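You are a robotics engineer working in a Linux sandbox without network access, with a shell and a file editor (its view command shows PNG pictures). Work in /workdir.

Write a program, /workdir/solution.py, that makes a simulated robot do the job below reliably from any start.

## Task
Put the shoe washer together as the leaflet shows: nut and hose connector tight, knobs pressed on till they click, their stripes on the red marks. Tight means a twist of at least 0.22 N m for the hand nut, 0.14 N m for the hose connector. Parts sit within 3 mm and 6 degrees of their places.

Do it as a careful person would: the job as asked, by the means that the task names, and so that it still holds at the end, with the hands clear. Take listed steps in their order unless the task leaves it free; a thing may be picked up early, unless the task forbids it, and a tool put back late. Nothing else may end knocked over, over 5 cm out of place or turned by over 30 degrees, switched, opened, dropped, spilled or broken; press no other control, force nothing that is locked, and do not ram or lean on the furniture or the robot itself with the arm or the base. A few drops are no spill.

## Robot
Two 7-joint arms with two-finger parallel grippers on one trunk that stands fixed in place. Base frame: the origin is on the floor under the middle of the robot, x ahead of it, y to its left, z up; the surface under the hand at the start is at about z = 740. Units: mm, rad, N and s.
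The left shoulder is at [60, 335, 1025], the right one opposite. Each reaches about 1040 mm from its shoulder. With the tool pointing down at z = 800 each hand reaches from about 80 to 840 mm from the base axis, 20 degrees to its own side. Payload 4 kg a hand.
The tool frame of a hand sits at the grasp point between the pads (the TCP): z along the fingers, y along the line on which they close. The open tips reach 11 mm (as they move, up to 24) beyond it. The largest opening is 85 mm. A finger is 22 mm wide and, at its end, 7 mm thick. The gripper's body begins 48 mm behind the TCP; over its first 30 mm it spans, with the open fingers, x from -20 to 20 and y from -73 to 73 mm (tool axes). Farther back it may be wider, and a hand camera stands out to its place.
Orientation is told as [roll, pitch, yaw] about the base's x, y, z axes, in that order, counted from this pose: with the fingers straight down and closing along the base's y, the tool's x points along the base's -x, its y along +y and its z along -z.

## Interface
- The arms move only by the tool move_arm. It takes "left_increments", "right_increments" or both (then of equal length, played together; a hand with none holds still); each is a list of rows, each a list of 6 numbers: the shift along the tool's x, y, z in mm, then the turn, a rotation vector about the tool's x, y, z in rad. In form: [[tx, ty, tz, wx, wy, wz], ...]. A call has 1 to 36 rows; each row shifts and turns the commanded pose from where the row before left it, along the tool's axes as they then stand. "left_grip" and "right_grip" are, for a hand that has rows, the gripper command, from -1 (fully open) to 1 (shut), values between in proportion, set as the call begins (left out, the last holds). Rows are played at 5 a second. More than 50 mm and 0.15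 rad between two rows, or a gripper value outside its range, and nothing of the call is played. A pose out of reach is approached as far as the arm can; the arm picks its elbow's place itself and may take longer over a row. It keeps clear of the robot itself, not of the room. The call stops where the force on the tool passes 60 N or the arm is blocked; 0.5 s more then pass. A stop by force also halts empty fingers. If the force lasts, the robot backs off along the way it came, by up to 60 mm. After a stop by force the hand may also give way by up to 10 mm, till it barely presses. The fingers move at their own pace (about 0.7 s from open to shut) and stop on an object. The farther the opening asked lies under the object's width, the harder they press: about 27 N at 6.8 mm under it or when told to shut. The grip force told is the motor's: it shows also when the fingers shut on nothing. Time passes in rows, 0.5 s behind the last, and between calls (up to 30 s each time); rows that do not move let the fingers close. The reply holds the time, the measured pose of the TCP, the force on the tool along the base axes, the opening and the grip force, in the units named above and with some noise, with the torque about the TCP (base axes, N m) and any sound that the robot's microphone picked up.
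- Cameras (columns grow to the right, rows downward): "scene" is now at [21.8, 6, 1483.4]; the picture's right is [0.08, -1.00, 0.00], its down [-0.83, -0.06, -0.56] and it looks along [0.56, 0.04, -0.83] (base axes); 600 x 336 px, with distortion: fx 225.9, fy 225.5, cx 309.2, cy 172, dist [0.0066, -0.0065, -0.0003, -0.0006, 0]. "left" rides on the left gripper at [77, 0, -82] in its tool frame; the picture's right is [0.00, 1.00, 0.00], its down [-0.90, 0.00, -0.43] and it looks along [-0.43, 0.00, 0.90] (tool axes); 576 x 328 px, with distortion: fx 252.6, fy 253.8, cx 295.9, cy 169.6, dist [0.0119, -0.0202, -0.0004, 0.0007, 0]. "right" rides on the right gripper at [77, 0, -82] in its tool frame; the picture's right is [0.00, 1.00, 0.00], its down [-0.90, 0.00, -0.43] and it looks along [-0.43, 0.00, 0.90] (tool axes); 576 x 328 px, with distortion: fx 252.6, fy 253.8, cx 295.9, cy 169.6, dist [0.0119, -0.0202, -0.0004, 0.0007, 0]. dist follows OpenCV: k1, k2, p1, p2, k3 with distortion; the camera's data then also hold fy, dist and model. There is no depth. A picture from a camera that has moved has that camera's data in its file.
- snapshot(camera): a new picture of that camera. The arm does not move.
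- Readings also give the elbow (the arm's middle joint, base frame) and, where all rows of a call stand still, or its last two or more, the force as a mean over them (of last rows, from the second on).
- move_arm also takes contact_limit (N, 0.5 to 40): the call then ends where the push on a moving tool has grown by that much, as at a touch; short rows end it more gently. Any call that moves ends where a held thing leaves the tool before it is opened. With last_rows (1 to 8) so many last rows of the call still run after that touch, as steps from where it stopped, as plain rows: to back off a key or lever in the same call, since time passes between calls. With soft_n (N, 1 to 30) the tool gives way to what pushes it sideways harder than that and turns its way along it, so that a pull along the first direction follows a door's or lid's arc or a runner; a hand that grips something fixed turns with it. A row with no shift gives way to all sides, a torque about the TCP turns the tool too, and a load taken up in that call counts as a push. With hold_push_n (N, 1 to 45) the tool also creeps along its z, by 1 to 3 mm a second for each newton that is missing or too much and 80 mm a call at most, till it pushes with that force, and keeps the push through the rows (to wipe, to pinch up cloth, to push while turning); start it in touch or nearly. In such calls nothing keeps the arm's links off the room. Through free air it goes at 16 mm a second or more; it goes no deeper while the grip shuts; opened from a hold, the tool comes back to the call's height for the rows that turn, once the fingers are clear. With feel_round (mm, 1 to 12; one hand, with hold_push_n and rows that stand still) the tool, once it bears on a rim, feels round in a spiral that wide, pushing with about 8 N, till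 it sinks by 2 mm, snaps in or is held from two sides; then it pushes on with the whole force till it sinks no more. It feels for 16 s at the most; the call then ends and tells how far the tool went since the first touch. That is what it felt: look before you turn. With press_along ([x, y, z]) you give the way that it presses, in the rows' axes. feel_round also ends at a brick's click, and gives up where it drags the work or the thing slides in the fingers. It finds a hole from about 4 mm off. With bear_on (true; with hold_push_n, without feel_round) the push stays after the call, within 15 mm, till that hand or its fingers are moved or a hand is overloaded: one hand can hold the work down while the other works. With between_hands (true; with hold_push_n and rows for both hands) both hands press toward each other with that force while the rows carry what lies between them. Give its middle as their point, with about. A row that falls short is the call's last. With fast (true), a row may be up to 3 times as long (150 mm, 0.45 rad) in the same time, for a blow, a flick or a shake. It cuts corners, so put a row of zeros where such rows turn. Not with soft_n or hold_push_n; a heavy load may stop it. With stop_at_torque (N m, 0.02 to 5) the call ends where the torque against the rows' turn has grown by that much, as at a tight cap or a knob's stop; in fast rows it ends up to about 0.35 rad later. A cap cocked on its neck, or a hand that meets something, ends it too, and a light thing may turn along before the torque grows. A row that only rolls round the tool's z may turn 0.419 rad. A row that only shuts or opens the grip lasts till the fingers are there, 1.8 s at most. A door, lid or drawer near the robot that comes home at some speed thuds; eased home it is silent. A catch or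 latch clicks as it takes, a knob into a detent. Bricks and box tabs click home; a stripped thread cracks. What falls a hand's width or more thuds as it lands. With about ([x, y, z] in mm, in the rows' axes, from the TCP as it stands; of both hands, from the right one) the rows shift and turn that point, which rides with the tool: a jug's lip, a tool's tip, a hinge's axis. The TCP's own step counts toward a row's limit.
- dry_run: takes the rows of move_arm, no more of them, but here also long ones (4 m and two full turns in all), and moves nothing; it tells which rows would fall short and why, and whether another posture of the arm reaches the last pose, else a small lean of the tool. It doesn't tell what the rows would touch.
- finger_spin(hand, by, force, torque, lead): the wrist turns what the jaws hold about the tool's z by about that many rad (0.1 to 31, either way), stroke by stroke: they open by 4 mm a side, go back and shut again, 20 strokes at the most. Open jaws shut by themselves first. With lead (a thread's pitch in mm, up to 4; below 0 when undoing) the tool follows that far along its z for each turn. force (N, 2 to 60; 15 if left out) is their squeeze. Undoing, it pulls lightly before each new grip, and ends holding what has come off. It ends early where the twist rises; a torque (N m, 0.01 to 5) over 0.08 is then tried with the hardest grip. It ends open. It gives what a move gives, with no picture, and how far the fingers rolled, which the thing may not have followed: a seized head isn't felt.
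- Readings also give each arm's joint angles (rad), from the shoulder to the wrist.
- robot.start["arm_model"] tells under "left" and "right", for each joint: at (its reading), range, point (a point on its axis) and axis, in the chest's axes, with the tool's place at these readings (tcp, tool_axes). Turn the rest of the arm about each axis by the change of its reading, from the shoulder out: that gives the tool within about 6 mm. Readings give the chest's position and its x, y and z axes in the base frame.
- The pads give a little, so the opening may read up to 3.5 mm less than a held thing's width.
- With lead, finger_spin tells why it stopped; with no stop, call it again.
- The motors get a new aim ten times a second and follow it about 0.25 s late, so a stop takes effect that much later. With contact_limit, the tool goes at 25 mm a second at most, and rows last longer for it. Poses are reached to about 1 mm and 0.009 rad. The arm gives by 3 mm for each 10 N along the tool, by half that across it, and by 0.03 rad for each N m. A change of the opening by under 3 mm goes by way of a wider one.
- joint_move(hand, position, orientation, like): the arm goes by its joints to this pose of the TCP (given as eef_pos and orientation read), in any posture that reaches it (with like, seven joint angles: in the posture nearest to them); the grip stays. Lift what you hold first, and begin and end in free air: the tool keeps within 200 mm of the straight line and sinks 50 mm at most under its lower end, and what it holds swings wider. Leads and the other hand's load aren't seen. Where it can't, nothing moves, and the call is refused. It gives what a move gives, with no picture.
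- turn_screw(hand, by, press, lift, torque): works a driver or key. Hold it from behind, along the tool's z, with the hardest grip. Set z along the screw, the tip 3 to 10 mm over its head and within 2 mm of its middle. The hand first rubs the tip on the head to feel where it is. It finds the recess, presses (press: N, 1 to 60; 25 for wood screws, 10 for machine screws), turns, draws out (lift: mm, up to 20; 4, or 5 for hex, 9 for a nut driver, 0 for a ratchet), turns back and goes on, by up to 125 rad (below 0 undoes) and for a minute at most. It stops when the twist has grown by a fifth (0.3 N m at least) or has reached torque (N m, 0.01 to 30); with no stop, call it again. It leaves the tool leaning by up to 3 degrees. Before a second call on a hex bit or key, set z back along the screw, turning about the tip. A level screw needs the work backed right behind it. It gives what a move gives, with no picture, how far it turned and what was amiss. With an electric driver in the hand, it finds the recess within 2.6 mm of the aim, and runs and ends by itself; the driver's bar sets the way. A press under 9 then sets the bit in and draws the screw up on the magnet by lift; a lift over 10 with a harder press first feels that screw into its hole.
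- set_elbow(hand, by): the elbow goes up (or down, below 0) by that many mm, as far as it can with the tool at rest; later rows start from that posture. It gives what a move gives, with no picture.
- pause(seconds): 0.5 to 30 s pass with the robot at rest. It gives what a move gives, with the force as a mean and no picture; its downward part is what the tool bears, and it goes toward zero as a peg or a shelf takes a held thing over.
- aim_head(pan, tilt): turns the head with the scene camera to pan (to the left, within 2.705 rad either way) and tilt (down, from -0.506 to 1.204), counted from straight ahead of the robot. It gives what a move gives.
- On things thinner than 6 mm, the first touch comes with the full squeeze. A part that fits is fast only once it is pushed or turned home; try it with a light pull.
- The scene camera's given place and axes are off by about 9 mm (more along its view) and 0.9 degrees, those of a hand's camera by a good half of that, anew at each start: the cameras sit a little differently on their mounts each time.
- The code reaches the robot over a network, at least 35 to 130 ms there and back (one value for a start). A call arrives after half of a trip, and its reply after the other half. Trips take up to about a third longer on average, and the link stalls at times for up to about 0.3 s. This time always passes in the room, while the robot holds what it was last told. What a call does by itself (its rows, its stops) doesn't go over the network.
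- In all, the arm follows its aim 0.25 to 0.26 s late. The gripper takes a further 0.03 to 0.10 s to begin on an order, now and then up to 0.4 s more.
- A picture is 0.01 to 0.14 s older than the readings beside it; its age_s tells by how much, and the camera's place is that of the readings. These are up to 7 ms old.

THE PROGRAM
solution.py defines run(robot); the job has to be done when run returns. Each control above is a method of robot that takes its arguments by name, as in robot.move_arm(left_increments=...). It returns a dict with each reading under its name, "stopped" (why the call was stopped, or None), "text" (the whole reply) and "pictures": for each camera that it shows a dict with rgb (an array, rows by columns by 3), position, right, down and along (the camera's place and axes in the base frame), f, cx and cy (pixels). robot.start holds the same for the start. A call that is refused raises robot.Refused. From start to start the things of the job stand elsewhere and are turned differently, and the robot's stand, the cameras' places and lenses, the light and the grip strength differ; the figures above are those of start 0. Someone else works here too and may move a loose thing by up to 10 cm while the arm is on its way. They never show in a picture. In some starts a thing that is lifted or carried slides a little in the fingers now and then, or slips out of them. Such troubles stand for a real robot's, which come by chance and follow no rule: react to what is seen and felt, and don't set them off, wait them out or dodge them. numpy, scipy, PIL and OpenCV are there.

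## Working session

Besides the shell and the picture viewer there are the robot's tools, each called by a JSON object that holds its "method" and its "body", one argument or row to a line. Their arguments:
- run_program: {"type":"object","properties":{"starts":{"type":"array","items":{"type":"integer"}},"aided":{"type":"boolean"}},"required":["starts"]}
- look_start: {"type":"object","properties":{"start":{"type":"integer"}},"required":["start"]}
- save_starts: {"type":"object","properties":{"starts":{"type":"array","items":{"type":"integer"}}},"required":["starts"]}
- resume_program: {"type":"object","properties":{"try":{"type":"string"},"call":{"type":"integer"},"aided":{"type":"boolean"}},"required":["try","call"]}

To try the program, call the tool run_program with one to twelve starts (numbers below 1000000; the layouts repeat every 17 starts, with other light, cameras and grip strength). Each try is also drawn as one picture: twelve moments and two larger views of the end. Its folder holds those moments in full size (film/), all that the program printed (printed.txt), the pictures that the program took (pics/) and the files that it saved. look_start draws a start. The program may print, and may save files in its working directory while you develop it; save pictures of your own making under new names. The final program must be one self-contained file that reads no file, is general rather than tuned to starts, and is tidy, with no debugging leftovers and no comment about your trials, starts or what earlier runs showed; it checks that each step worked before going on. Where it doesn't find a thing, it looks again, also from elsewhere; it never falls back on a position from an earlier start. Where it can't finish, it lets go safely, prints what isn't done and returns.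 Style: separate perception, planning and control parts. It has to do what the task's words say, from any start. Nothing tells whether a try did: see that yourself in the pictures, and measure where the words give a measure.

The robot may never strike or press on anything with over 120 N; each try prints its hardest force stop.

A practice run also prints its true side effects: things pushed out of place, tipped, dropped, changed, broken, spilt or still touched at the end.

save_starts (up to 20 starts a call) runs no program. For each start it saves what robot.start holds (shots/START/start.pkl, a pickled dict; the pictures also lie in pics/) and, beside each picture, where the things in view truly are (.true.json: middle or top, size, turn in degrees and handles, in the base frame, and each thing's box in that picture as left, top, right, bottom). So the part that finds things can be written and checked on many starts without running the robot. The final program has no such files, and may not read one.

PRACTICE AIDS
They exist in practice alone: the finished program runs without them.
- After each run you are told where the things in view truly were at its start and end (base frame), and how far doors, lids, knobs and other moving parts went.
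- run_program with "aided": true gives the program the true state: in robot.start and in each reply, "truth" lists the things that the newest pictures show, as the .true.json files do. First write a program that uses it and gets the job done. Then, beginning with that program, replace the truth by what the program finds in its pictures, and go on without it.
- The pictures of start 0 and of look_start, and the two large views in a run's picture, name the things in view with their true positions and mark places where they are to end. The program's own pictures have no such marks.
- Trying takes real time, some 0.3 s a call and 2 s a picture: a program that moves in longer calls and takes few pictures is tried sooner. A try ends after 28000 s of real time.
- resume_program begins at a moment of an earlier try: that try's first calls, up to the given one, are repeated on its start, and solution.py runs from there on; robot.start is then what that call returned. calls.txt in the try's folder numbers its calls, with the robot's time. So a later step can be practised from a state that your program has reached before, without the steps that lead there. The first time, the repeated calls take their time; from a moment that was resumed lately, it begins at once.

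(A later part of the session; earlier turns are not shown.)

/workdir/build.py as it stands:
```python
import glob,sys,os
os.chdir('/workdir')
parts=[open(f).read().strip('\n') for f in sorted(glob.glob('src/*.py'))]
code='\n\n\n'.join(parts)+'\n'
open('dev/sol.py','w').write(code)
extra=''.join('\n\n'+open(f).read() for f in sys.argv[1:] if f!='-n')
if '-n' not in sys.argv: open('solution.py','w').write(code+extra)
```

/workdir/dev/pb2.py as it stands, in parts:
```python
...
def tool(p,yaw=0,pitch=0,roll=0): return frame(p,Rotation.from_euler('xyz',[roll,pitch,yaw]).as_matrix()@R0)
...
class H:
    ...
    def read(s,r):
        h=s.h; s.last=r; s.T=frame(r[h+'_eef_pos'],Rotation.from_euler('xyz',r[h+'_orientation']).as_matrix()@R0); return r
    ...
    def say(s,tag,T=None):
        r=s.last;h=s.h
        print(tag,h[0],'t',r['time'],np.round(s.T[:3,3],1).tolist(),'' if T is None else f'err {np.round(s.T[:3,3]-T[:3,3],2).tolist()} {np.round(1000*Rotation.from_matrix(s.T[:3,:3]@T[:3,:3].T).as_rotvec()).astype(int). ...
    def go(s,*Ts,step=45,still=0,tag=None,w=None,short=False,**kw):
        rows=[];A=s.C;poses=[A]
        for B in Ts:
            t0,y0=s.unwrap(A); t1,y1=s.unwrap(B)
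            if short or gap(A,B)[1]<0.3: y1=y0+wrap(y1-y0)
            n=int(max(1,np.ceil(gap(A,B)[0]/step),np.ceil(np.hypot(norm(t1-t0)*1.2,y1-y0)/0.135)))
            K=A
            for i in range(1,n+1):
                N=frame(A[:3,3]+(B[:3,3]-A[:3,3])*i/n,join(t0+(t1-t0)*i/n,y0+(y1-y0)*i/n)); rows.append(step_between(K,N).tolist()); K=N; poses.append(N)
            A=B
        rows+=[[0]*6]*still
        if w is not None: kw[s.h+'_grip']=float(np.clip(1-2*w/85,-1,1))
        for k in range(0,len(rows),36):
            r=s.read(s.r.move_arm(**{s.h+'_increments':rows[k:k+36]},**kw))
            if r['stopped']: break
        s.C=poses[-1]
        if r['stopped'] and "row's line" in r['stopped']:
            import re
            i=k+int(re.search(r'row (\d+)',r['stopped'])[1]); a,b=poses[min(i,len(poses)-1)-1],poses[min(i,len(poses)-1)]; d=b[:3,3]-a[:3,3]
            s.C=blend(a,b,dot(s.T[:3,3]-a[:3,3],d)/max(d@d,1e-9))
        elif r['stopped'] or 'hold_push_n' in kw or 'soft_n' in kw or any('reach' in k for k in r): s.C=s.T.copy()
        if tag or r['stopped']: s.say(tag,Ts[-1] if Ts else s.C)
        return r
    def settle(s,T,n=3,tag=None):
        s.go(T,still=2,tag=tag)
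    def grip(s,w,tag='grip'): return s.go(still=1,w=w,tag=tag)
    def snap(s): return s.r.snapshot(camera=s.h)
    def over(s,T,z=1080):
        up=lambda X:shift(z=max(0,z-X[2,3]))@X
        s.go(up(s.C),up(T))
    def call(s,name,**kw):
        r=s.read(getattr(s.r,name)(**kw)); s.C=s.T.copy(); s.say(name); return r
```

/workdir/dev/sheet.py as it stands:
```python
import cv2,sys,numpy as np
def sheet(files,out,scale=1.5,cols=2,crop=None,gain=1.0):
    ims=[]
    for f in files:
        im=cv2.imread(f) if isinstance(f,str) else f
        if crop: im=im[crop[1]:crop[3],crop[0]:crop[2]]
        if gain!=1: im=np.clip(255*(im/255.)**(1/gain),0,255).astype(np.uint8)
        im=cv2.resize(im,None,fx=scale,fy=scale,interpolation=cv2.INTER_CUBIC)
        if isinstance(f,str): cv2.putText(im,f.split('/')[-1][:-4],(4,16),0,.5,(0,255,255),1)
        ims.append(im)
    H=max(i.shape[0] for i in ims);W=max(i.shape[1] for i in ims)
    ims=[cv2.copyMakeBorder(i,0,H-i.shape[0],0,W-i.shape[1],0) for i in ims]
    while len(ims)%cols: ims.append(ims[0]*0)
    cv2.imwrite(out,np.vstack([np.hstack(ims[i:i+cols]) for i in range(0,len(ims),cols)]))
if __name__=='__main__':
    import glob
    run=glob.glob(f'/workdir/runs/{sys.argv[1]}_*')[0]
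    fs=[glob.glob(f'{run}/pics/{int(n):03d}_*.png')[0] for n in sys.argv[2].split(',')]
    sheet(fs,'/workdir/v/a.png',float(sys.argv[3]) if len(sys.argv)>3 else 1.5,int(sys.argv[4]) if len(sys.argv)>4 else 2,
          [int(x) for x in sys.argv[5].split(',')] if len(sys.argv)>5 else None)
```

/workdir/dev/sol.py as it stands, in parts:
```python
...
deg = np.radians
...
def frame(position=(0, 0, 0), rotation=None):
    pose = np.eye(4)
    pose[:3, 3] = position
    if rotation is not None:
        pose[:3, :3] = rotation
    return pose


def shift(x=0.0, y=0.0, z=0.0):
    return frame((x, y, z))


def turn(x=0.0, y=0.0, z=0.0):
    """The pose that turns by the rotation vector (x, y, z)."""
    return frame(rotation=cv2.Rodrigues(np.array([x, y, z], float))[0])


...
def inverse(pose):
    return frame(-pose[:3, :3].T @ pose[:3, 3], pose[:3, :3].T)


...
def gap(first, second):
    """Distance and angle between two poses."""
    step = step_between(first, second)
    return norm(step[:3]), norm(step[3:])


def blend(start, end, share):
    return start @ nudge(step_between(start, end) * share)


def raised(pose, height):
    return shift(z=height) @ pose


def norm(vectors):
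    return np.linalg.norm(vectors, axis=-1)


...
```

```bash
cd /workdir; cut -c1-230 runs/007_start0/printed.txt | head -68; ls runs/007_start0/pics/*.png | xargs -n1 basename | tr '\n' ' '
```

```text
big l t 1.4 [399.2, 299.7, 1079.7] err [-0.8, -0.3, -0.3] [-5, -1, 1] F [-0.1, -0.8, -1.1] M [0.01, -0.02, 0.0] w 85.1 0.1  
rest l t 2.4 [399.6, 299.5, 1079.3] err [-0.4, -0.5, -0.7] [-4, 0, 3] F [0.27, -0.14, -0.15] M [0.01, 0.0, 0.0] w 85.1 0.2  
rest l t 3.5 [399.6, 299.5, 1079.4] err [-0.4, -0.5, -0.6] [-4, 0, 3] F [0.23, 0.27, -0.08] M [-0.01, 0.0, 0.02] w 85.1 0.1  
x+.3 l t 4.3 [399.6, 299.5, 1079.4] err [-0.7, -0.5, -0.6] [-4, 0, 3] F [-0.7, -0.1, -0.1] M [-0.04, 0.01, 0.03] w 85.1 0.0  
x+.3 l t 5.1 [400.5, 299.4, 1079.9] err [-0.1, -0.6, -0.1] [-3, 1, 1] F [0.8, -0.3, 0.3] M [-0.01, -0.02, 0.03] w 85.1 0.1  
x+.3 l t 5.9 [400.7, 300.6, 1080.3] err [-0.2, 0.6, 0.3] [-4, 0, 1] F [-0.2, 0.6, -0.1] M [-0.01, 0.03, -0.02] w 85.1 0.2  
x+.3 l t 6.7 [401.7, 300.6, 1080.1] err [0.5, 0.6, 0.1] [-4, 0, 1] F [-0.4, 0.7, -0.5] M [0.01, 0.0, 0.03] w 85.1 0.0  
x+.3 l t 7.6 [402.4, 300.7, 1080.3] err [0.9, 0.7, 0.3] [-4, 0, 1] F [-0.1, 0.0, -0.6] M [0.01, 0.03, 0.01] w 85.1 0.1  
x+.3 l t 8.4 [402.4, 300.7, 1080.2] err [0.6, 0.7, 0.2] [-4, 0, 1] F [0.2, -0.7, 0.0] M [0.04, 0.0, 0.01] w 85.1 0.1  
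x+.3 l t 9.2 [402.4, 300.7, 1080.3] err [0.3, 0.7, 0.3] [-4, 0, 1] F [-0.4, 0.9, 0.3] M [0.0, 0.02, -0.02] w 85.1 0.0  
rx+3 l t 10.1 [402.4, 300.7, 1080.2] err [0.3, 0.7, 0.2] [-2, 1, 1] F [-0.6, -0.1, 0.7] M [0.0, -0.02, -0.03] w 85.1 0.0  
rx+3 l t 10.9 [402.4, 300.7, 1080.2] err [0.3, 0.7, 0.2] [1, 3, 1] F [-0.2, 0.0, -0.1] M [0.0, -0.01, -0.03] w 85.1 0.0  
rx+3 l t 11.7 [402.4, 300.7, 1080.2] err [0.3, 0.7, 0.2] [3, 4, 1] F [-0.4, 0.5, -0.3] M [0.0, -0.02, 0.0] w 85.1 0.0  
rx+3 l t 12.5 [402.4, 300.3, 1079.9] err [0.3, 0.3, -0.1] [2, 1, 1] F [0.1, 0.6, 0.1] M [0.02, 0.02, -0.01] w 85.1 0.1  
rx+3 l t 13.4 [402.5, 300.2, 1079.9] err [0.4, 0.2, -0.1] [4, 2, 1] F [-0.1, 0.3, -0.5] M [0.02, 0.04, -0.01] w 85.1 0.1  
rx+3 l t 14.2 [402.5, 300.5, 1079.9] err [0.4, 0.5, -0.1] [-1, 3, 1] F [0.3, 0.1, -0.2] M [-0.04, -0.01, -0.02] w 85.1 0.1  
outback l t 15.2 [402.4, 300.3, 1080.1] err [-0.0, 0.3, 0.1] [-1, 3, 1] F [-0.6, -1.2, -0.8] M [0.03, 0.02, -0.01] w 85.1 0.1  
outback l t 16.2 [402.0, 301.6, 1080.3] err [-0.7, 1.6, 0.3] [-1, 3, 1] F [0.2, -0.9, 0.7] M [-0.01, 0.02, -0.02] w 85.1 0.0  
outback l t 17.3 [402.5, 301.6, 1079.8] err [-0.5, 1.6, -0.2] [-1, 3, 1] F [0.4, 0.0, -1.1] M [0.0, -0.01, -0.01] w 85.1 0.0  
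outback l t 18.3 [403.8, 300.5, 1080.0] err [0.5, 0.5, 0.0] [-1, 3, 0] F [-0.1, 0.1, 0.7] M [-0.02, -0.01, 0.01] w 85.1 0.1  
rot outback l t 19.3 [403.6, 300.3, 1079.3] err [0.3, 0.3, -0.7] [1, 5, -4] F [0.1, -1.3, 0.5] M [0.02, 0.01, 0.02] w 85.1 0.0  
rot outback l t 20.4 [402.9, 300.2, 1079.1] err [-0.4, 0.2, -0.9] [5, 1, -1] F [-0.1, 0.4, -0.2] M [-0.01, 0.01, -0.04] w 85.1 0.0  
rot outback l t 21.4 [402.9, 300.4, 1080.2] err [-0.4, 0.4, 0.2] [-2, 1, 3] F [-0.3, -0.2, 0.4] M [-0.02, -0.02, 0.02] w 85.1 0.0  
rot outback l t 22.4 [402.9, 300.3, 1080.3] err [-0.4, 0.3, 0.3] [1, 3, -1] F [0.6, 0.0, -0.2] M [-0.01, 0.02, -0.02] w 85.1 0.1  
slow l t 23.4 [402.9, 300.4, 1070.2] err [-0.4, 0.4, 0.2] [3, 4, -1] F [-0.5, -0.6, -0.3] M [0.03, 0.0, -0.02] w 85.1 0.1  
slow l t 24.5 [403.0, 300.6, 1059.3] err [-0.3, 0.6, -0.7] [-2, 5, -1] F [-0.5, -0.8, 0.6] M [0.0, -0.03, -0.01] w 85.1 0.0  
slow l t 25.6 [402.4, 300.6, 1049.0] err [-0.9, 0.6, -1.0] [1, 0, -1] F [-0.9, -0.4, 0.6] M [0.01, -0.05, 0.02] w 85.1 0.1  
slow l t 26.6 [403.0, 300.8, 1040.1] err [-0.3, 0.8, 0.1] [4, 0, -1] F [-0.1, -0.5, 0.3] M [0.0, 0.0, 0.03] w 85.1 0.1  
fast l t 27.5 [402.8, 300.7, 1050.3] err [-0.5, 0.7, 0.3] [3, -3, -1] F [-0.2, 0.1, -0.3] M [-0.03, -0.01, 0.03] w 85.1 0.1  
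fast l t 28.3 [403.0, 300.6, 1059.7] err [-0.3, 0.6, -0.3] [-1, -3, -1] F [-0.5, 0.0, -0.1] M [0.02, -0.02, -0.02] w 85.1 0.1  
fast l t 29.2 [403.4, 300.6, 1069.3] err [0.1, 0.6, -0.7] [-4, -7, -1] F [1.0, 0.4, -0.6] M [0.02, 0.0, 0.02] w 85.1 0.1  
fast l t 30.0 [402.6, 300.4, 1079.8] err [-0.7, 0.4, -0.2] [1, 3, -1] F [0.1, -0.4, 0.4] M [0.03, 0.01, 0.01] w 85.1 0.0  
down l t 40.4 [609.7, 518.8, 764.5] err [0.8, 1.5, -1.5] [-3, 1, -3] F [0.6, 0.6, -0.5] M [0.0, 0.0, 0.0] w 50.2 0.0  
grip l t 41.6 [609.8, 518.9, 765.0] err [0.9, 1.6, -1.0] [-2, 0, -3] F [-0.26, -0.01, -0.01] M [-0.01, 0.02, -0.02] w 32.1 26.8  
lift l t 43.1 [609.3, 518.5, 784.4] err [0.4, 1.2, -1.6] [-2, 0, -3] F [-0.21, -0.18, 0.46] M [-0.02, 0.0, -0.01] w 32.1 26.5  
knob above l t 48.2 [642.1, 102.8, 1019.4] err [0.1, 2.11, 0.4] [0, 1, 2] F [-0.18, -0.13, -0.47] M [-0.02, 0.0, -0.01] w 32.1 26.9  
knob touch l t 49.7 [642.1, 102.3, 1009.5] err [0.1, 1.61, 13.5] [0, 1, 2] F [0.3, 0.7, 0.8] M [-0.03, 0.0, -0.01] w 32.1 27.2 stopped in row 1 (left hand): the force on the tool changed by as much as w 
press l t 51.3 [642.1, 102.1, 1009.5] err [0.1, 1.41, 1.5] [-1, -3, 2] F [-0.2, 0.06, 2.97] M [-0.03, 0.02, 0.02] w 32.1 26.8  
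press l t 52.7 [642.1, 101.8, 1009.2] err [0.1, 1.11, 2.7] [-1, -6, 4] F [0.75, 1.11, 4.9] M [0.01, -0.01, -0.02] w 32.1 26.5  
press l t 54.1 [640.3, 100.4, 1003.6] err [-1.7, -0.29, -1.4] [-1, 2, 2] F [0.27, -0.27, 3.48] M [-0.06, 0.01, 0.03] w 32.1 27.0  
press l t 55.5 [640.6, 100.3, 1003.1] err [-1.4, -0.39, -0.4] [-3, 4, 0] F [-3.55, -1.75, 1.08] M [-0.07, 0.06, -0.01] w 32.1 26.3  
press l t 57.0 [640.6, 100.4, 1001.5] err [-1.4, -0.29, -0.5] [-3, 2, 2] F [-2.37, -1.56, 0.75] M [-0.04, 0.06, -0.01] w 32.1 26.9  
press l t 58.4 [640.6, 100.4, 1001.2] err [-1.4, -0.29, 0.7] [-3, 1, 2] F [-2.48, -1.56, 1.56] M [-0.02, 0.06, -0.03] w 32.1 27.2  
relax l t 60.0 [640.3, 100.4, 1004.3] err [-1.7, -0.29, -2.2] [-1, 2, 2] F [-1.9, -1.84, -0.72] M [-0.06, 0.03, 0.02] w 32.1 27.0  
pull l t 61.4 [641.1, 101.4, 1009.1] err [-0.9, 0.71, -1.4] [0, -1, 2] F [-0.14, -0.18, 0.08] M [-0.02, 0.01, 0.02] w 32.1 26.1  
grip l t 62.4 [641.1, 101.4, 1009.1] err [-0.9, 0.71, -1.4] [0, -1, 2] F [-0.15, -0.01, -0.05] M [0.01, -0.01, 0.01] w 50.4 0.0  
down l t 72.5 [410.7, 535.3, 912.0] err [0.19, 1.59, 1.0] [1, -2, 4] F [0.1, -0.1, -0.7] M [-0.03, 0.01, 0.03] w 45.3 0.0  
grip l t 73.7 [410.8, 535.2, 912.0] err [0.29, 1.49, 1.0] [0, 0, 4] F [0.14, -0.03, 0.27] M [-0.03, 0.0, 0.0] w 23.2 26.8  
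lift l t 75.1 [410.0, 535.0, 932.0] err [-0.51, 1.29, 1.0] [0, 0, 4] F [0.06, 0.24, -0.14] M [0.02, 0.0, 0.02] w 23.2 27.1  
brush above l t 81.8 [354.2, 101.0, 1144.7] err [0.82, 2.47, -2.3] [1, 1, 0] F [-0.05, -0.31, -0.71] M [-0.03, -0.02, 0.0] w 23.2 26.6  
z218 l t 83.5 [354.0, 100.5, 1133.9] err [0.62, 1.97, 3.9] [1, 1, 0] F [0.7, 0.3, -0.1] M [0.03, 0.03, 0.0] w 23.2 27.3 stopped in row 2 (left hand): the force on the tool changed by as much as w 
grip l t 84.6 [354.1, 100.5, 1133.8] err [0.72, 1.97, -0.1] [2, 2, 0] F [0.07, -0.01, -0.07] M [0.0, 0.01, 0.01] w 34.9 0.0  
down r t 102.4 [444.0, -327.0, 776.3] err [-4.0, -0.2, 0.3] [2, 4, 1] F [0.9, -0.9, 0.3] M [0.02, 0.0, -0.05] w 56.4 0.2  
grip r t 103.6 [444.4, -326.7, 776.3] err [-3.6, 0.1, 0.3] [2, 2, 1] F [-0.07, 0.1, 0.15] M [0.01, 0.04, -0.01] w 36.0 27.2  
lift r t 105.0 [444.3, -326.7, 796.8] err [-3.7, 0.1, 0.8] [2, 2, 1] F [-0.2, -0.4, 0.09] M [-0.01, -0.02, -0.01] w 36.0 26.7  
cup above r t 113.3 [642.6, -30.9, 1030.9] err [-1.28, 1.74, 0.6] [-1, 0, -5] F [-0.03, -0.16, -0.83] M [-0.01, 0.0, -0.01] w 36.0 27.2  
cup touch r t 114.8 [643.1, -30.7, 1023.5] err [-0.78, 1.94, 16.2] [-1, 0, -7] F [0.2, 0.8, 0.3] M [0.01, -0.04, 0.0] w 36.0 26.6 stopped in row 1 (right hand): the force on the tool changed by as much as  
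grip r t 115.8 [643.1, -31.3, 1023.1] err [-0.78, 1.34, -0.4] [-1, 0, 1] F [-0.24, -0.01, -0.11] M [-0.01, 0.01, -0.02] w 50.2 0.0  
down r t 134.0 [557.1, -323.9, 763.0] err [-1.4, 0.7, -3.0] [-2, 3, 5] F [0.2, 0.8, -0.8] M [-0.01, 0.0, -0.02] w 44.9 0.1  
grip r t 135.0 [557.6, -324.2, 763.9] err [-0.9, 0.4, -2.1] [-2, 0, 3] F [0.2, -0.13, 0.59] M [-0.01, -0.05, -0.01] w 28.6 27.0  
lift r t 136.4 [556.4, -323.9, 783.4] err [-2.1, 0.7, -2.6] [-2, 2, 5] F [-0.36, -0.16, 0.1] M [0.01, -0.01, -0.03] w 28.6 26.9  
None r t 140.0 [601.9, -193.8, 1037.1] err [-38.0, -92.9, -2.9] [2, 7, -677] F [-0.3, 1.6, -1.0] M [-0.19, -0.02, 0.03] w 0.0 19.0 stopped in row 15 (right hand): the held thing left the tool; the commanded [('heard', 'thud')]
conn above r t 142.2 [641.4, -105.1, 1016.9] err [1.5, -4.2, -1.0] [0, 2, -4] F [0.22, -0.23, -0.03] M [0.03, 0.01, 0.01] w 0.0 19.3  
conn touch r t 143.7 [641.2, -104.7, 1010.7] err [1.3, -3.8, 15.8] [0, 2, -5] F [-0.8, -0.3, 0.6] M [-0.01, 0.01, -0.01] w 0.0 19.8 stopped in row 1 (right hand): the force on the tool changed by as much as  
finger_spin r t 145.9 [641.2, -104.6, 1010.7]  F [0.06, -0.03, 0.1] M [0.04, -0.02, 0.02] w 0.0 19.4 the jaws are shut, and hold nothing [('fingers rolled', 0.0), ('strokes', 0)]
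time: 145.9
left_eef_pos: [400.9, 331.7, 1100.5]
left_orientation: [0.002, 0.005, 0.499]
000_left.png 000_right.png 000_scene.png 044_left.png 049_left.png 053_left.png 055_left.png 063_left.png 069_left.png 074_left.png 079_left.png 083_left.png 085_left.png 089_left.png 095_right.png 100_right.png 104_right.png 109_right.png 114_right.png 116_right.png 120_right.png 125_right.png 129_right.png 131_right.png 133_right.png 135_right.png 138_right.png 
```

```bash
cd /workdir; python3 dev/sheet.py 007 49,53,63,69,79,85,104,114,120,125,129,135 0.85 3
```

```text
(no output)
```

View /workdir/v/a.png

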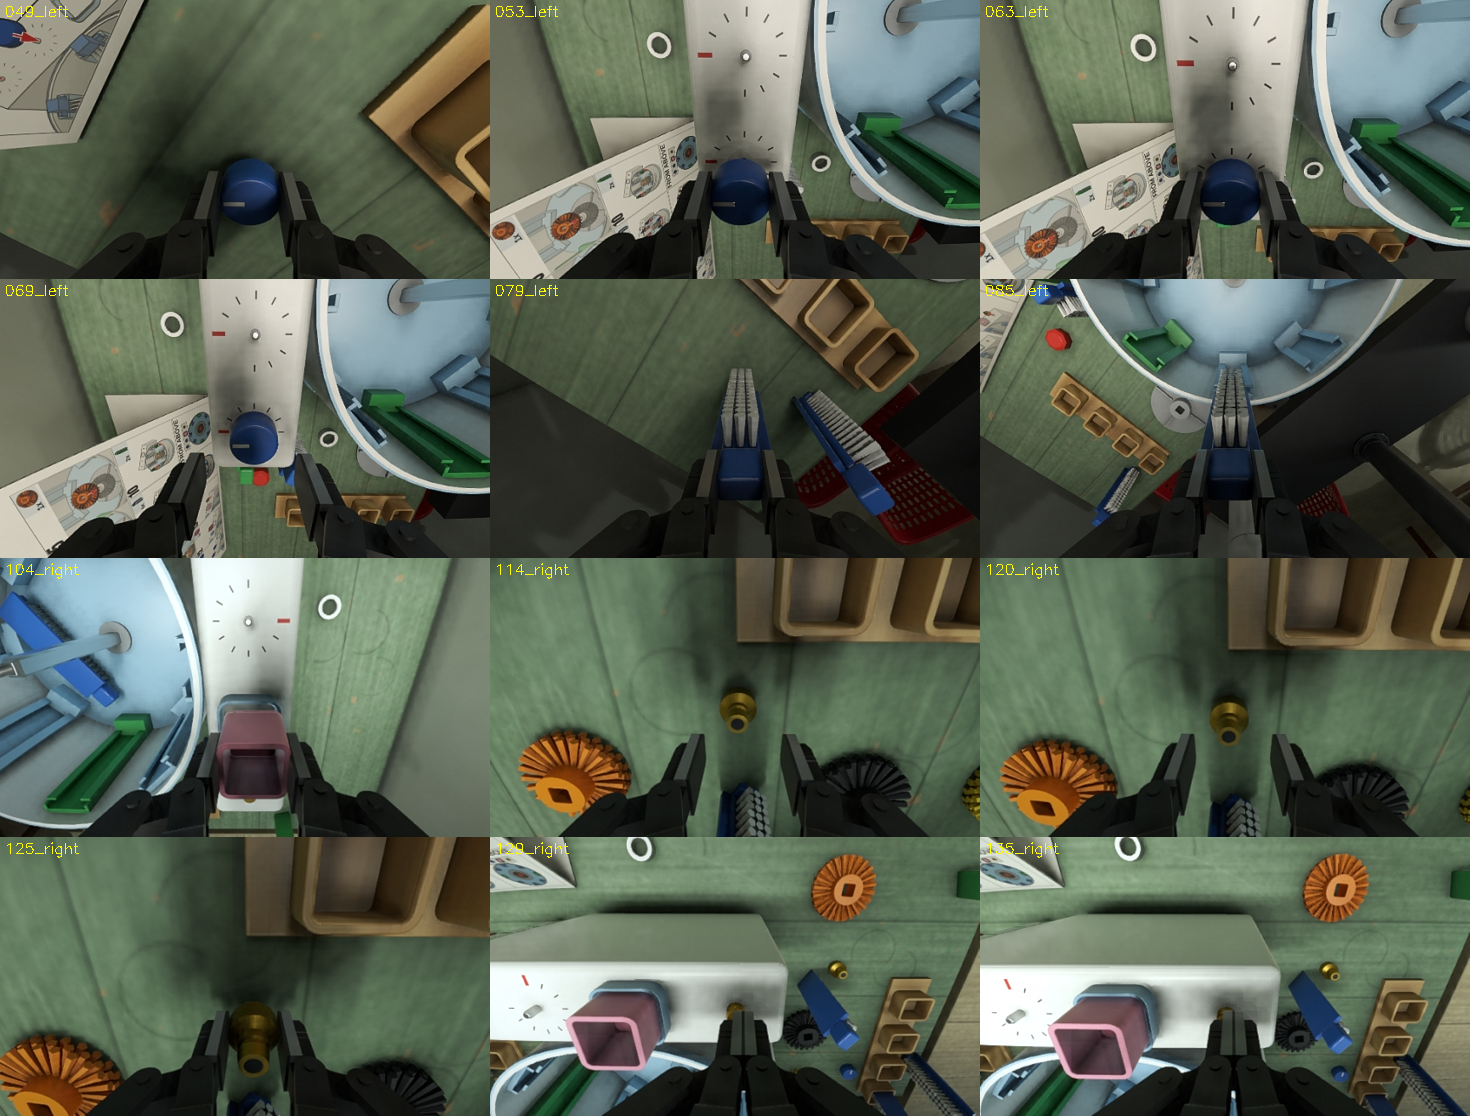

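```bash
cd /workdir; python3 - <<'EOF'
s=open('dev/pb2.py').read()
s=s.replace("        if tag or r['stopped']: s.say(","        elif norm(np.array(r[s.h+'_ft_force']))<3 and not kw_touch: s.C=blend(s.C,s.T,0.5)\n        if tag or r['stopped']: s.say(")
s=s.replace("rows=[];A=s.C;poses=[A]","rows=[];A=s.C;poses=[A];kw_touch=kw.pop('touch',False)")
s=s.replace("""        s.go(T,still=2,tag=tag)
""","""        for i in range(n):
            s.go(T,still=1,tag=tag)
            if gap(s.T,T)[0]<0.6: break
""")
open('dev/pb2.py','w').write(s)
EOF
cat > dev/e3.py <<'EOF'
def pick(h,T,w,z=1050,back=40):
    h.go(still=1,w=w); h.over(T@shift(z=-back),z); h.go(T@shift(z=-back),still=1); h.go(T,contact_limit=8,tag='down'); h.settle(T); h.grip(0); G=h.T.copy()
    h.go(raised(h.C,20),still=3,tag='lift'); h.snap(); return G
W=frame((450.3,0,740))
def rail(h,P,G,angle,plate,lead=1,err=(0,0)):
    g=inverse(P)@G
    def at(z,r=143,t=0,yaw=0):
        return W@turn(z=deg(angle))@shift(r+err[0],t+err[1],z)@shift(0,20*lead,0)@turn(z=-deg(yaw)*lead)@shift(0,-20*lead,0)@turn(z=deg(-90))@shift(0,-plate,0)@g
    h.over(at(245,139,-2.5*lead,12),1160); h.go(at(232,139,-2.5*lead,12),still=1); h.settle(at(228,139,-2.5*lead,12),tag='above')
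    h.go(at(218,139,-2.5*lead,12),contact_limit=4,tag='down'); h.snap()
    h.go(at(218,143.5,-2.5*lead,12),at(218,143.5,1.8*lead,12),step=3,still=3,tag='side',touch=True); h.snap()
    h.go(at(218,143.5,1.8*lead,6),at(218,144,1.8*lead,0),at(218,145,1.5*lead,0),step=3,still=3,tag='square',touch=True); h.snap()
    for z,r,t in ((208,144.5,1),(190,143,0),(150,143,0),(110,143,0),(80,143,0)):
        r=h.go(at(z,r,t*lead),contact_limit=8,still=3,tag=f'z{z}',touch=True)
        if r['stopped']: break
    print('bottom',(h.T@inverse(g))[2,3]-740)
    h.snap(); h.grip(35); h.go(raised(h.C,60)); h.snap()
def run(robot):
    L,R=H(robot,'left'),H(robot,'right')
    R.go(tool((400,-330,1100),-0.5))
    P=frame((608.9,517.3,740))@turn(z=deg(38.6))
    G=pick(L,tool((608.9,517.3,740+28),deg(38.6+90)),50); g=inverse(P)@G
    at=lambda z,a=0:W@shift(190,100,234+z)@turn(z=deg(a))@g
    L.over(at(20),1030); L.settle(at(15,20),tag='knob above')
    L.go(at(-3,20),contact_limit=4,still=2,tag='knob touch')
    for k in range(8):
        r=L.go(raised(L.C,-1.5),still=3,tag='press',touch=True)
        if r['left_ft_force'][2]>28: break
    L.snap(); L.go(raised(L.T,1),still=3,tag='relax',touch=True); L.go(raised(L.C,2),still=3,tag='pull',touch=True); L.go(raised(L.C,-2),still=1,touch=True)
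    for k in range(4): L.go(L.C@turn(z=deg(5)),still=3,tag='twist',touch=True)
    L.grip(50); L.go(raised(L.C,25)); L.snap()
    P=frame((415.5,527.2,740))@turn(z=deg(37.5))
    G=pick(L,P@tool((0,8.2,172),deg(90)),45); rail(L,P,G,135,14)
    P=frame((649.4,195.1,740))@turn(z=deg(88.6))
    G=pick(L,P@tool((0,3.3,175),deg(180)),40,z=1080); rail(L,P,G,90,9,-1,(0,1))
    L.over(tool((400,330,1100),0.5))
    T=tool((558.3,-324.6,740+28),deg(90))
    G=pick(R,T,45); g=inverse(frame((558.3,-324.6,740)))@G
    at=lambda z:W@shift(190,-100,234+z)@turn(z=deg(90))@g
    R.over(at(20),1030); R.settle(at(18),tag='conn above'); R.snap()
    R.go(at(-3),contact_limit=4,still=2,tag='conn touch'); R.snap()
    for i in range(3):
        r=R.call('finger_spin',hand='right',by=12,force=15,torque=0.2,lead=1.5); R.snap()
    R.go(raised(R.C,40)); R.snap()
EOF
python3 build.py dev/pb2.py dev/e3.py;  python3 -c "import solution"
```

```text
(no output)
```

{"method": "run_program", "body": {
  "starts": [0],
  "aided": true
}}

```text
start 0: the program ran to its end; ended at 279 s after 117 calls; force stops 0; side effects: none; picture: runs/008_start0/film.png
truly, at the start (base frame, mm): shoe washer middle [482.0, 0.0, 863.0], turned -90.0 degrees; wall brush middle [415.0, 527.0, 825.0], turned 37.0 degrees; wall brush middle [325.0, 496.0, 825.0], turned -11.0 degrees; lint filter middle [649.0, 195.0, 825.0], turned 89.0 degrees; wall brush middle [581.0, 200.0, 825.0], turned -111.0 degrees; wall brush middle [290.0, -410.0, 835.0], turned -90.0 degrees; wall brush middle [366.0, -465.0, 825.0], turned 172.0 degrees; lint filter middle [719.0, -444.0, 825.0], turned 17.0 degrees; wall brush middle [552.0, -230.0, 825.0], turned -35.0 degrees; wash disc middle [354.0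, 258.0, 755.0], turned -86.0 degrees; black brush ring middle [448.0, -232.0, 755.0], turned -80.0 degrees; orange brush ring middle [707.0, -254.0, 755.0], turned 86.0 degrees; spindle spacer middle [493.0, 232.0, 748.0], turned -99.0 degrees; yellow brush ring middle [291.0, -239.0, 755.0], turned -35.0 degrees; soap cup middle [448.0, -326.0, 758.0], turned -97.0 degrees; hand nut middle [621.0, 325.0, 751.0], turned 168.0 degrees
truly, at the end (base frame, mm): shoe washer middle [482.0, 0.0, 863.0], turned -90.0 degrees; wall brush middle [358.0, 91.0, 910.0], turned 43.0 degrees; wall brush middle [325.0, 496.0, 825.0], turned -11.0 degrees; lint filter middle [444.0, 108.0, 859.0], turned -59.0 degrees; wall brush middle [581.0, 200.0, 825.0], turned -111.0 degrees; wall brush middle [290.0, -410.0, 835.0], turned -90.0 degrees; wall brush middle [366.0, -465.0, 825.0], turned 172.0 degrees; lint filter middle [719.0, -444.0, 825.0], turned 17.0 degrees; wall brush middle [552.0, -230.0, 825.0], turned -35.0 degrees; wash disc middle [354.0, 258.0, 755.0], turned -86.0 degrees; black brush ring middle [448.0, -232.0, 755.0], turned -80.0 degrees; spindle spacer middle [760.0, 37.0, 748.0], turned 160.0 degrees; orange brush ring middle [707.0, -254.0, 755.0], turned 86.0 degrees; spindle spacer middle [493.0, 232.0, 748.0], turned -99.0 degrees; yellow brush ring middle [291.0, -239.0, 755.0], turned -35.0 degrees; soap cup middle [448.0, -326.0, 758.0], turned -97.0 degrees
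ide l t 116.1 [450.4, 130.3, 1137.5] err [-2.19, -2.82, 4.7] [-17, 2, -8] F [-5.02, -3.61, 10.48] M [-0.46, 0.15, -0.19] w 16.8 27.0  
square l t 118.1 [449.6, 137.9, 1135.4] err [-0.93, -0.79, 2.6] [-7, -6, -7] F [-1.64, -2.2, 6.36] M [-0.41, -0.08, -0.15] w 16.8 26.4  
z208 l t 119.8 [449.4, 137.4, 1121.1] err [-0.63, -0.79, -1.7] [-9, 10, -9] F [-1.79, -3.0, 0.22] M [-0.47, 0.23, -0.22] w 16.9 26.9  
z190 l t 121.8 [450.4, 135.9, 1104.8] err [1.37, -0.79, 0.0] [-10, -4, -5] F [0.6, -3.14, 0.78] M [-0.51, -0.11, -0.18] w 16.9 26.5  
z150 l t 124.6 [449.7, 134.3, 1064.6] err [0.67, -2.39, -0.2] [-16, 0, -6] F [0.3, -5.91, 0.34] M [-0.65, -0.03, -0.1] w 16.9 27.1  
z110 l t 127.4 [448.5, 132.6, 1025.6] err [-0.53, -4.09, 0.8] [-19, -2, -9] F [0.13, -9.65, 2.35] M [-0.65, -0.06, -0.15] w 16.9 26.9  
z80 l t 129.9 [449.1, 131.1, 997.6] err [0.07, -5.59, 2.8] [-18, -7, -12] F [1.45, -12.63, 4.81] M [-0.49, -0.02, -0.21] w 16.9 27.4  
bottom 82.88287751548467
grip l t 131.8 [449.2, 130.2, 998.2] err [0.08, -3.25, 1.7] [-12, -4, -6] F [0.62, -1.14, 1.65] M [0.0, 0.03, 0.01] w 34.5 0.1  
down r t 150.5 [558.1, -325.3, 767.4] err [-0.2, -0.7, -0.6] [-2, 0, 2] F [-1.1, -0.1, 0.7] M [0.01, 0.02, -0.01] w 45.0 0.0  
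grip r t 154.8 [558.1, -324.2, 768.5] err [0.0, 0.1, 0.2] [0, -1, 1] F [-0.13, -0.04, 0.28] M [0.01, -0.05, 0.03] w 28.8 26.4  
lift r t 156.2 [557.6, -322.9, 787.8] err [-0.5, 1.4, -0.5] [-1, 1, 1] F [-0.07, 0.24, 0.0] M [0.04, 0.01, 0.02] w 28.8 26.8  
conn above r t 161.6 [639.6, -102.0, 1021.8] err [-0.3, -1.8, 1.3] [3, -1, -6] F [0.0, -0.5, -0.7] M [0.02, 0.0, 0.0] w 28.8 27.4  
conn above r t 162.7 [639.6, -100.4, 1020.7] err [-0.3, -0.2, 0.2] [1, -2, 3] F [0.7, -0.5, -0.7] M [-0.02, 0.0, 0.0] w 28.8 27.0  
conn touch r t 164.1 [639.8, -100.0, 1013.6] err [-0.1, 0.2, 14.1] [3, -3, 3] F [0.1, -0.8, -0.4] M [0.01, -0.01, 0.0] w 28.8 27.0 stopped in row 1 (right hand): the force on the tool changed by as much as  
finger_spin r t 222.1 [640.3, -100.0, 1010.3]  F [0.16, -0.14, 0.07] M [-0.01, -0.05, -0.04] w 43.7 0.2  [('fingers rolled', 12.008), ('strokes', 6)]
finger_spin r t 265.1 [640.0, -100.5, 1008.8]  F [0.01, -0.08, 0.04] M [-0.01, -0.01, -0.01] w 43.7 0.1 the twist at the wrist rose to the torque asked for [('fingers rolled', 8.762), ('strokes', 5)]
finger_spin r t 276.8 [639.8, -100.6, 1008.9]  F [-0.1, -0.2, 0.04] M [0.01, -0.02, 0.03] w 42.5 0.1 the twist at the wrist rose to the torque asked for [('fingers rolled', 0.035), ('strokes', 2)]
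```

```bash
cd /workdir; cut -c1-330 runs/008_start0/printed.txt | head -60; ls runs/008_start0/pics/*.png | xargs -n1 basename | tr '\n' ' '
```

```text
down l t 11.1 [609.6, 516.6, 769.5] err [0.7, -0.7, 1.5] [0, 0, -1] F [-0.6, 1.5, 0.0] M [0.04, -0.01, 0.02] w 50.5 0.0  
grip l t 13.2 [609.3, 517.5, 768.3] err [0.1, 0.05, 0.1] [0, 0, 0] F [-0.09, -0.02, -0.02] M [0.02, -0.01, 0.0] w 31.8 26.9  
lift l t 14.6 [610.4, 517.5, 787.8] err [1.2, 0.05, -0.4] [0, 0, 0] F [0.26, -0.03, 0.3] M [0.03, 0.01, 0.02] w 31.8 26.4  
knob above l t 20.0 [639.8, 100.1, 1015.7] err [-0.94, 0.04, -1.6] [2, 1, -1] F [-0.3, 0.0, -0.4] M [0.0, 0.01, 0.01] w 31.8 26.7  
knob above l t 21.0 [640.3, 99.8, 1017.6] err [-0.44, -0.26, 0.3] [3, -1, -3] F [-0.2, -0.3, 0.2] M [0.01, 0.02, -0.01] w 31.8 26.8  
knob touch l t 22.6 [640.0, 99.6, 1003.4] err [-0.74, -0.46, 4.1] [-5, 0, 6] F [-0.6, 0.7, 0.2] M [0.01, 0.0, 0.0] w 31.8 26.8 stopped in row 2 (left hand): the force on the tool changed by as much as w [('heard', 'snap')]
press l t 24.0 [640.1, 99.6, 1003.4] err [-0.59, -0.43, 1.49] [-4, 3, 5] F [-3.05, 2.25, 1.23] M [0.03, 0.01, -0.06] w 31.8 27.3  
press l t 25.5 [640.0, 99.6, 1003.4] err [-0.69, -0.43, 2.99] [-4, 1, 5] F [-1.59, 2.17, 2.73] M [0.06, 0.05, -0.08] w 31.8 27.2  
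press l t 26.9 [640.1, 99.6, 1003.4] err [-0.59, -0.43, 4.49] [-4, 1, 5] F [-3.4, 2.37, 4.09] M [0.07, 0.11, -0.05] w 31.8 26.4  
press l t 28.3 [640.0, 99.5, 1003.4] err [-0.69, -0.53, 5.99] [-4, -3, 7] F [-2.76, 2.64, 7.02] M [0.09, 0.08, 0.01] w 31.8 26.8  
press l t 29.8 [640.0, 99.5, 1003.3] err [-0.69, -0.53, 7.39] [-6, -5, 5] F [-1.88, 1.01, 8.1] M [0.06, 0.01, 0.01] w 31.8 27.2  
press l t 31.2 [640.0, 99.5, 1003.3] err [-0.69, -0.53, 8.89] [-6, -5, 5] F [-2.9, 2.88, 10.6] M [0.11, 0.08, 0.02] w 31.8 26.5  
press l t 32.6 [639.9, 99.5, 1003.3] err [-0.79, -0.53, 10.39] [-6, -7, 4] F [-2.46, 1.91, 13.05] M [0.09, 0.07, -0.02] w 31.8 26.4  
press l t 34.1 [639.9, 99.5, 1003.2] err [-0.79, -0.53, 11.79] [-8, -8, 4] F [-2.62, 1.99, 14.01] M [0.08, 0.08, -0.03] w 31.8 26.8  
relax l t 35.6 [639.9, 99.6, 1003.2] err [0.0, 0.1, -1.0] [-4, -1, 8] F [-0.08, 0.47, -1.33] M [0.12, -0.06, -0.04] w 31.8 27.3  
pull l t 37.2 [639.9, 99.6, 1003.2] err [0.0, 0.1, -3.0] [-6, -2, 8] F [2.3, -0.56, -6.21] M [0.12, -0.08, -0.05] w 31.8 27.3  
twist l t 39.6 [639.8, 99.5, 1003.3] err [-0.1, 0.0, -0.9] [-4, -4, 11] F [2.33, 1.23, -3.95] M [0.01, -0.06, 0.04] w 31.8 26.7  
twist l t 41.1 [639.8, 99.3, 1003.3] err [-0.1, -0.2, -0.9] [-5, -1, 5] F [-0.68, 2.79, -3.12] M [0.05, -0.02, 0.05] w 31.8 27.0  
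twist l t 42.5 [639.8, 99.2, 1003.3] err [-0.1, -0.3, -0.9] [-4, 1, 8] F [-0.46, 2.65, -3.03] M [0.05, 0.0, 0.04] w 31.8 26.6  
twist l t 43.9 [639.8, 99.1, 1003.4] err [-0.1, -0.4, -0.8] [-4, 2, 9] F [-0.46, 1.12, -3.28] M [0.03, -0.01, 0.04] w 31.8 27.3  
grip l t 45.0 [639.0, 98.8, 1004.6] err [-0.45, -0.35, 0.2] [-3, 0, 5] F [0.14, 0.31, -0.78] M [-0.03, 0.02, 0.01] w 50.4 0.0  
down l t 55.4 [411.1, 534.4, 911.3] err [0.59, 0.69, -0.7] [-3, 0, -2] F [0.9, -1.3, 0.0] M [0.01, 0.0, 0.03] w 45.4 0.1  
grip l t 59.7 [411.1, 534.0, 912.0] err [0.15, 0.07, 0.0] [-1, 0, -1] F [-0.02, -0.13, 0.27] M [0.02, -0.03, 0.01] w 23.4 26.5  
lift l t 61.1 [410.7, 533.9, 932.3] err [-0.25, -0.03, 0.3] [-1, 0, -1] F [-0.13, 0.03, -0.41] M [0.03, -0.03, 0.01] w 23.4 27.2  
above l t 68.6 [360.5, 91.6, 1140.4] err [0.32, -0.59, 0.4] [0, 0, 4] F [-0.2, -0.3, -0.9] M [-0.01, 0.02, 0.0] w 23.4 26.6  
above l t 69.7 [360.4, 91.6, 1140.4] err [0.22, -0.59, 0.4] [0, 0, 4] F [0.3, -0.2, -1.3] M [-0.02, -0.01, -0.03] w 23.4 26.8  
above l t 70.7 [360.5, 91.6, 1140.2] err [0.32, -0.59, 0.2] [0, 0, -4] F [0.2, 0.3, -0.9] M [0.0, 0.01, 0.03] w 23.4 27.0  
down l t 71.7 [359.1, 91.7, 1129.4] err [-1.08, -0.49, -0.6] [0, 0, -4] F [0.0, -0.9, -0.5] M [0.0, 0.01, 0.01] w 23.4 26.5  
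side l t 73.8 [354.0, 91.9, 1130.4] err [0.04, -0.43, 0.4] [5, -5, 3] F [0.57, 0.8, 0.29] M [0.16, -0.18, 0.0] w 23.4 27.0  
square l t 75.8 [351.1, 97.0, 1131.2] err [-0.26, -0.74, 1.2] [1, -5, -3] F [-0.08, -0.33, -0.4] M [-0.07, -0.04, 0.03] w 23.4 26.3  
z208 l t 77.5 [351.8, 97.6, 1120.5] err [-0.27, -0.14, 0.5] [1, -5, -1] F [1.22, -1.13, -0.65] M [-0.2, -0.2, 0.03] w 22.7 26.6  
z190 l t 79.5 [353.3, 96.8, 1103.8] err [-0.53, -0.58, 1.8] [6, 1, -3] F [-0.08, 0.05, -0.76] M [0.04, -0.01, 0.01] w 22.7 27.0  
z150 l t 82.3 [353.0, 96.1, 1062.5] err [-0.83, -1.28, 0.5] [5, 1, -1] F [0.2, 0.19, -0.83] M [-0.01, 0.0, 0.01] w 22.7 26.5  
z110 l t 85.2 [352.6, 96.3, 1022.7] err [-1.23, -1.08, 0.7] [6, 1, -3] F [-0.18, 0.09, -1.0] M [0.01, -0.04, -0.01] w 22.7 26.8  
z80 l t 87.3 [353.3, 96.8, 997.0] err [-0.53, -0.58, 5.0] [6, 0, -1] F [-1.19, 0.43, 8.12] M [-0.01, -0.04, -0.01] w 22.7 27.0 stopped in row 3 (left hand): the force on the tool changed by as much as w 
bottom 84.96793175677283
grip l t 88.4 [353.2, 96.9, 997.0] err [-0.32, -0.24, 0.0] [3, 0, 0] F [0.02, 0.05, 0.09] M [0.0, 0.01, 0.01] w 35.4 0.1  
down l t 98.6 [645.8, 196.6, 916.9] err [-0.3, 1.42, 1.9] [-2, 0, -4] F [0.3, -0.3, -0.2] M [0.0, 0.02, 0.0] w 40.0 0.0  
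grip l t 102.9 [646.7, 194.9, 914.8] err [0.15, -0.05, -0.05] [1, -1, 1] F [-0.07, -0.06, 0.11] M [0.03, -0.01, 0.02] w 16.1 27.0  
lift l t 104.3 [646.1, 196.0, 934.5] err [-0.45, 1.05, -0.35] [1, 1, 1] F [0.0, 0.16, -0.12] M [0.0, -0.01, 0.01] w 16.1 26.7  
above l t 110.4 [449.0, 128.0, 1143.0] err [0.71, -0.62, 0.2] [-5, 0, -3] F [0.2, -0.1, -0.3] M [0.03, 0.0, 0.0] w 16.5 27.2  
above l t 111.4 [448.0, 127.9, 1143.2] err [-0.29, -0.72, 0.4] [-5, -2, -3] F [-0.6, 0.2, 0.0] M [-0.01, -0.04, -0.01] w 16.5 26.7  
above l t 112.4 [447.9, 128.4, 1142.9] err [-0.39, -0.22, 0.1] [-2, -2, 4] F [-0.7, -1.1, 2.5] M [-0.15, -0.09, -0.06] w 16.2 27.0  
down l t 113.8 [448.9, 127.4, 1138.1] err [0.61, -1.22, 5.3] [-4, -3, -3] F [-1.4, -0.8, 2.0] M [-0.12, -0.06, -0.09] w 16.8 27.4 stopped in row 1 (left hand): the force on the tool changed by as much as w 
side l t 116.1 [450.4, 130.3, 1137.5] err [-2.19, -2.82, 4.7] [-17, 2, -8] F [-5.02, -3.61, 10.48] M [-0.46, 0.15, -0.19] w 16.8 27.0  
square l t 118.1 [449.6, 137.9, 1135.4] err [-0.93, -0.79, 2.6] [-7, -6, -7] F [-1.64, -2.2, 6.36] M [-0.41, -0.08, -0.15] w 16.8 26.4  
z208 l t 119.8 [449.4, 137.4, 1121.1] err [-0.63, -0.79, -1.7] [-9, 10, -9] F [-1.79, -3.0, 0.22] M [-0.47, 0.23, -0.22] w 16.9 26.9  
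z190 l t 121.8 [450.4, 135.9, 1104.8] err [1.37, -0.79, 0.0] [-10, -4, -5] F [0.6, -3.14, 0.78] M [-0.51, -0.11, -0.18] w 16.9 26.5  
z150 l t 124.6 [449.7, 134.3, 1064.6] err [0.67, -2.39, -0.2] [-16, 0, -6] F [0.3, -5.91, 0.34] M [-0.65, -0.03, -0.1] w 16.9 27.1  
z110 l t 127.4 [448.5, 132.6, 1025.6] err [-0.53, -4.09, 0.8] [-19, -2, -9] F [0.13, -9.65, 2.35] M [-0.65, -0.06, -0.15] w 16.9 26.9  
z80 l t 129.9 [449.1, 131.1, 997.6] err [0.07, -5.59, 2.8] [-18, -7, -12] F [1.45, -12.63, 4.81] M [-0.49, -0.02, -0.21] w 16.9 27.4  
bottom 82.88287751548467
grip l t 131.8 [449.2, 130.2, 998.2] err [0.08, -3.25, 1.7] [-12, -4, -6] F [0.62, -1.14, 1.65] M [0.0, 0.03, 0.01] w 34.5 0.1  
down r t 150.5 [558.1, -325.3, 767.4] err [-0.2, -0.7, -0.6] [-2, 0, 2] F [-1.1, -0.1, 0.7] M [0.01, 0.02, -0.01] w 45.0 0.0  
grip r t 154.8 [558.1, -324.2, 768.5] err [0.0, 0.1, 0.2] [0, -1, 1] F [-0.13, -0.04, 0.28] M [0.01, -0.05, 0.03] w 28.8 26.4  
lift r t 156.2 [557.6, -322.9, 787.8] err [-0.5, 1.4, -0.5] [-1, 1, 1] F [-0.07, 0.24, 0.0] M [0.04, 0.01, 0.02] w 28.8 26.8  
conn above r t 161.6 [639.6, -102.0, 1021.8] err [-0.3, -1.8, 1.3] [3, -1, -6] F [0.0, -0.5, -0.7] M [0.02, 0.0, 0.0] w 28.8 27.4  
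conn above r t 162.7 [639.6, -100.4, 1020.7] err [-0.3, -0.2, 0.2] [1, -2, 3] F [0.7, -0.5, -0.7] M [-0.02, 0.0, 0.0] w 28.8 27.0  
conn touch r t 164.1 [639.8, -100.0, 1013.6] err [-0.1, 0.2, 14.1] [3, -3, 3] F [0.1, -0.8, -0.4] M [0.01, -0.01, 0.0] w 28.8 27.0 stopped in row 1 (right hand): the force on the tool changed by as much as  
finger_spin r t 222.1 [640.3, -100.0, 1010.3]  F [0.16, -0.14, 0.07] M [-0.01, -0.05, -0.04] w 43.7 0.2  [('fingers rolled', 12.008), ('strokes', 6)]
000_left.png 000_right.png 000_scene.png 011_left.png 027_left.png 039_left.png 052_left.png 061_left.png 063_left.png 065_left.png 073_left.png 076_left.png 089_left.png 097_left.png 100_left.png 102_left.png 109_left.png 113_left.png 127_right.png 131_right.png 133_right.png 136_right.png 139_right.png 141_right.png 143_right.png 
```

```bash
cd /workdir; python3 dev/sheet.py 008 39,61,65,76,89,97,102,131,136,143 0.85 3
```

```text
(no output)
```

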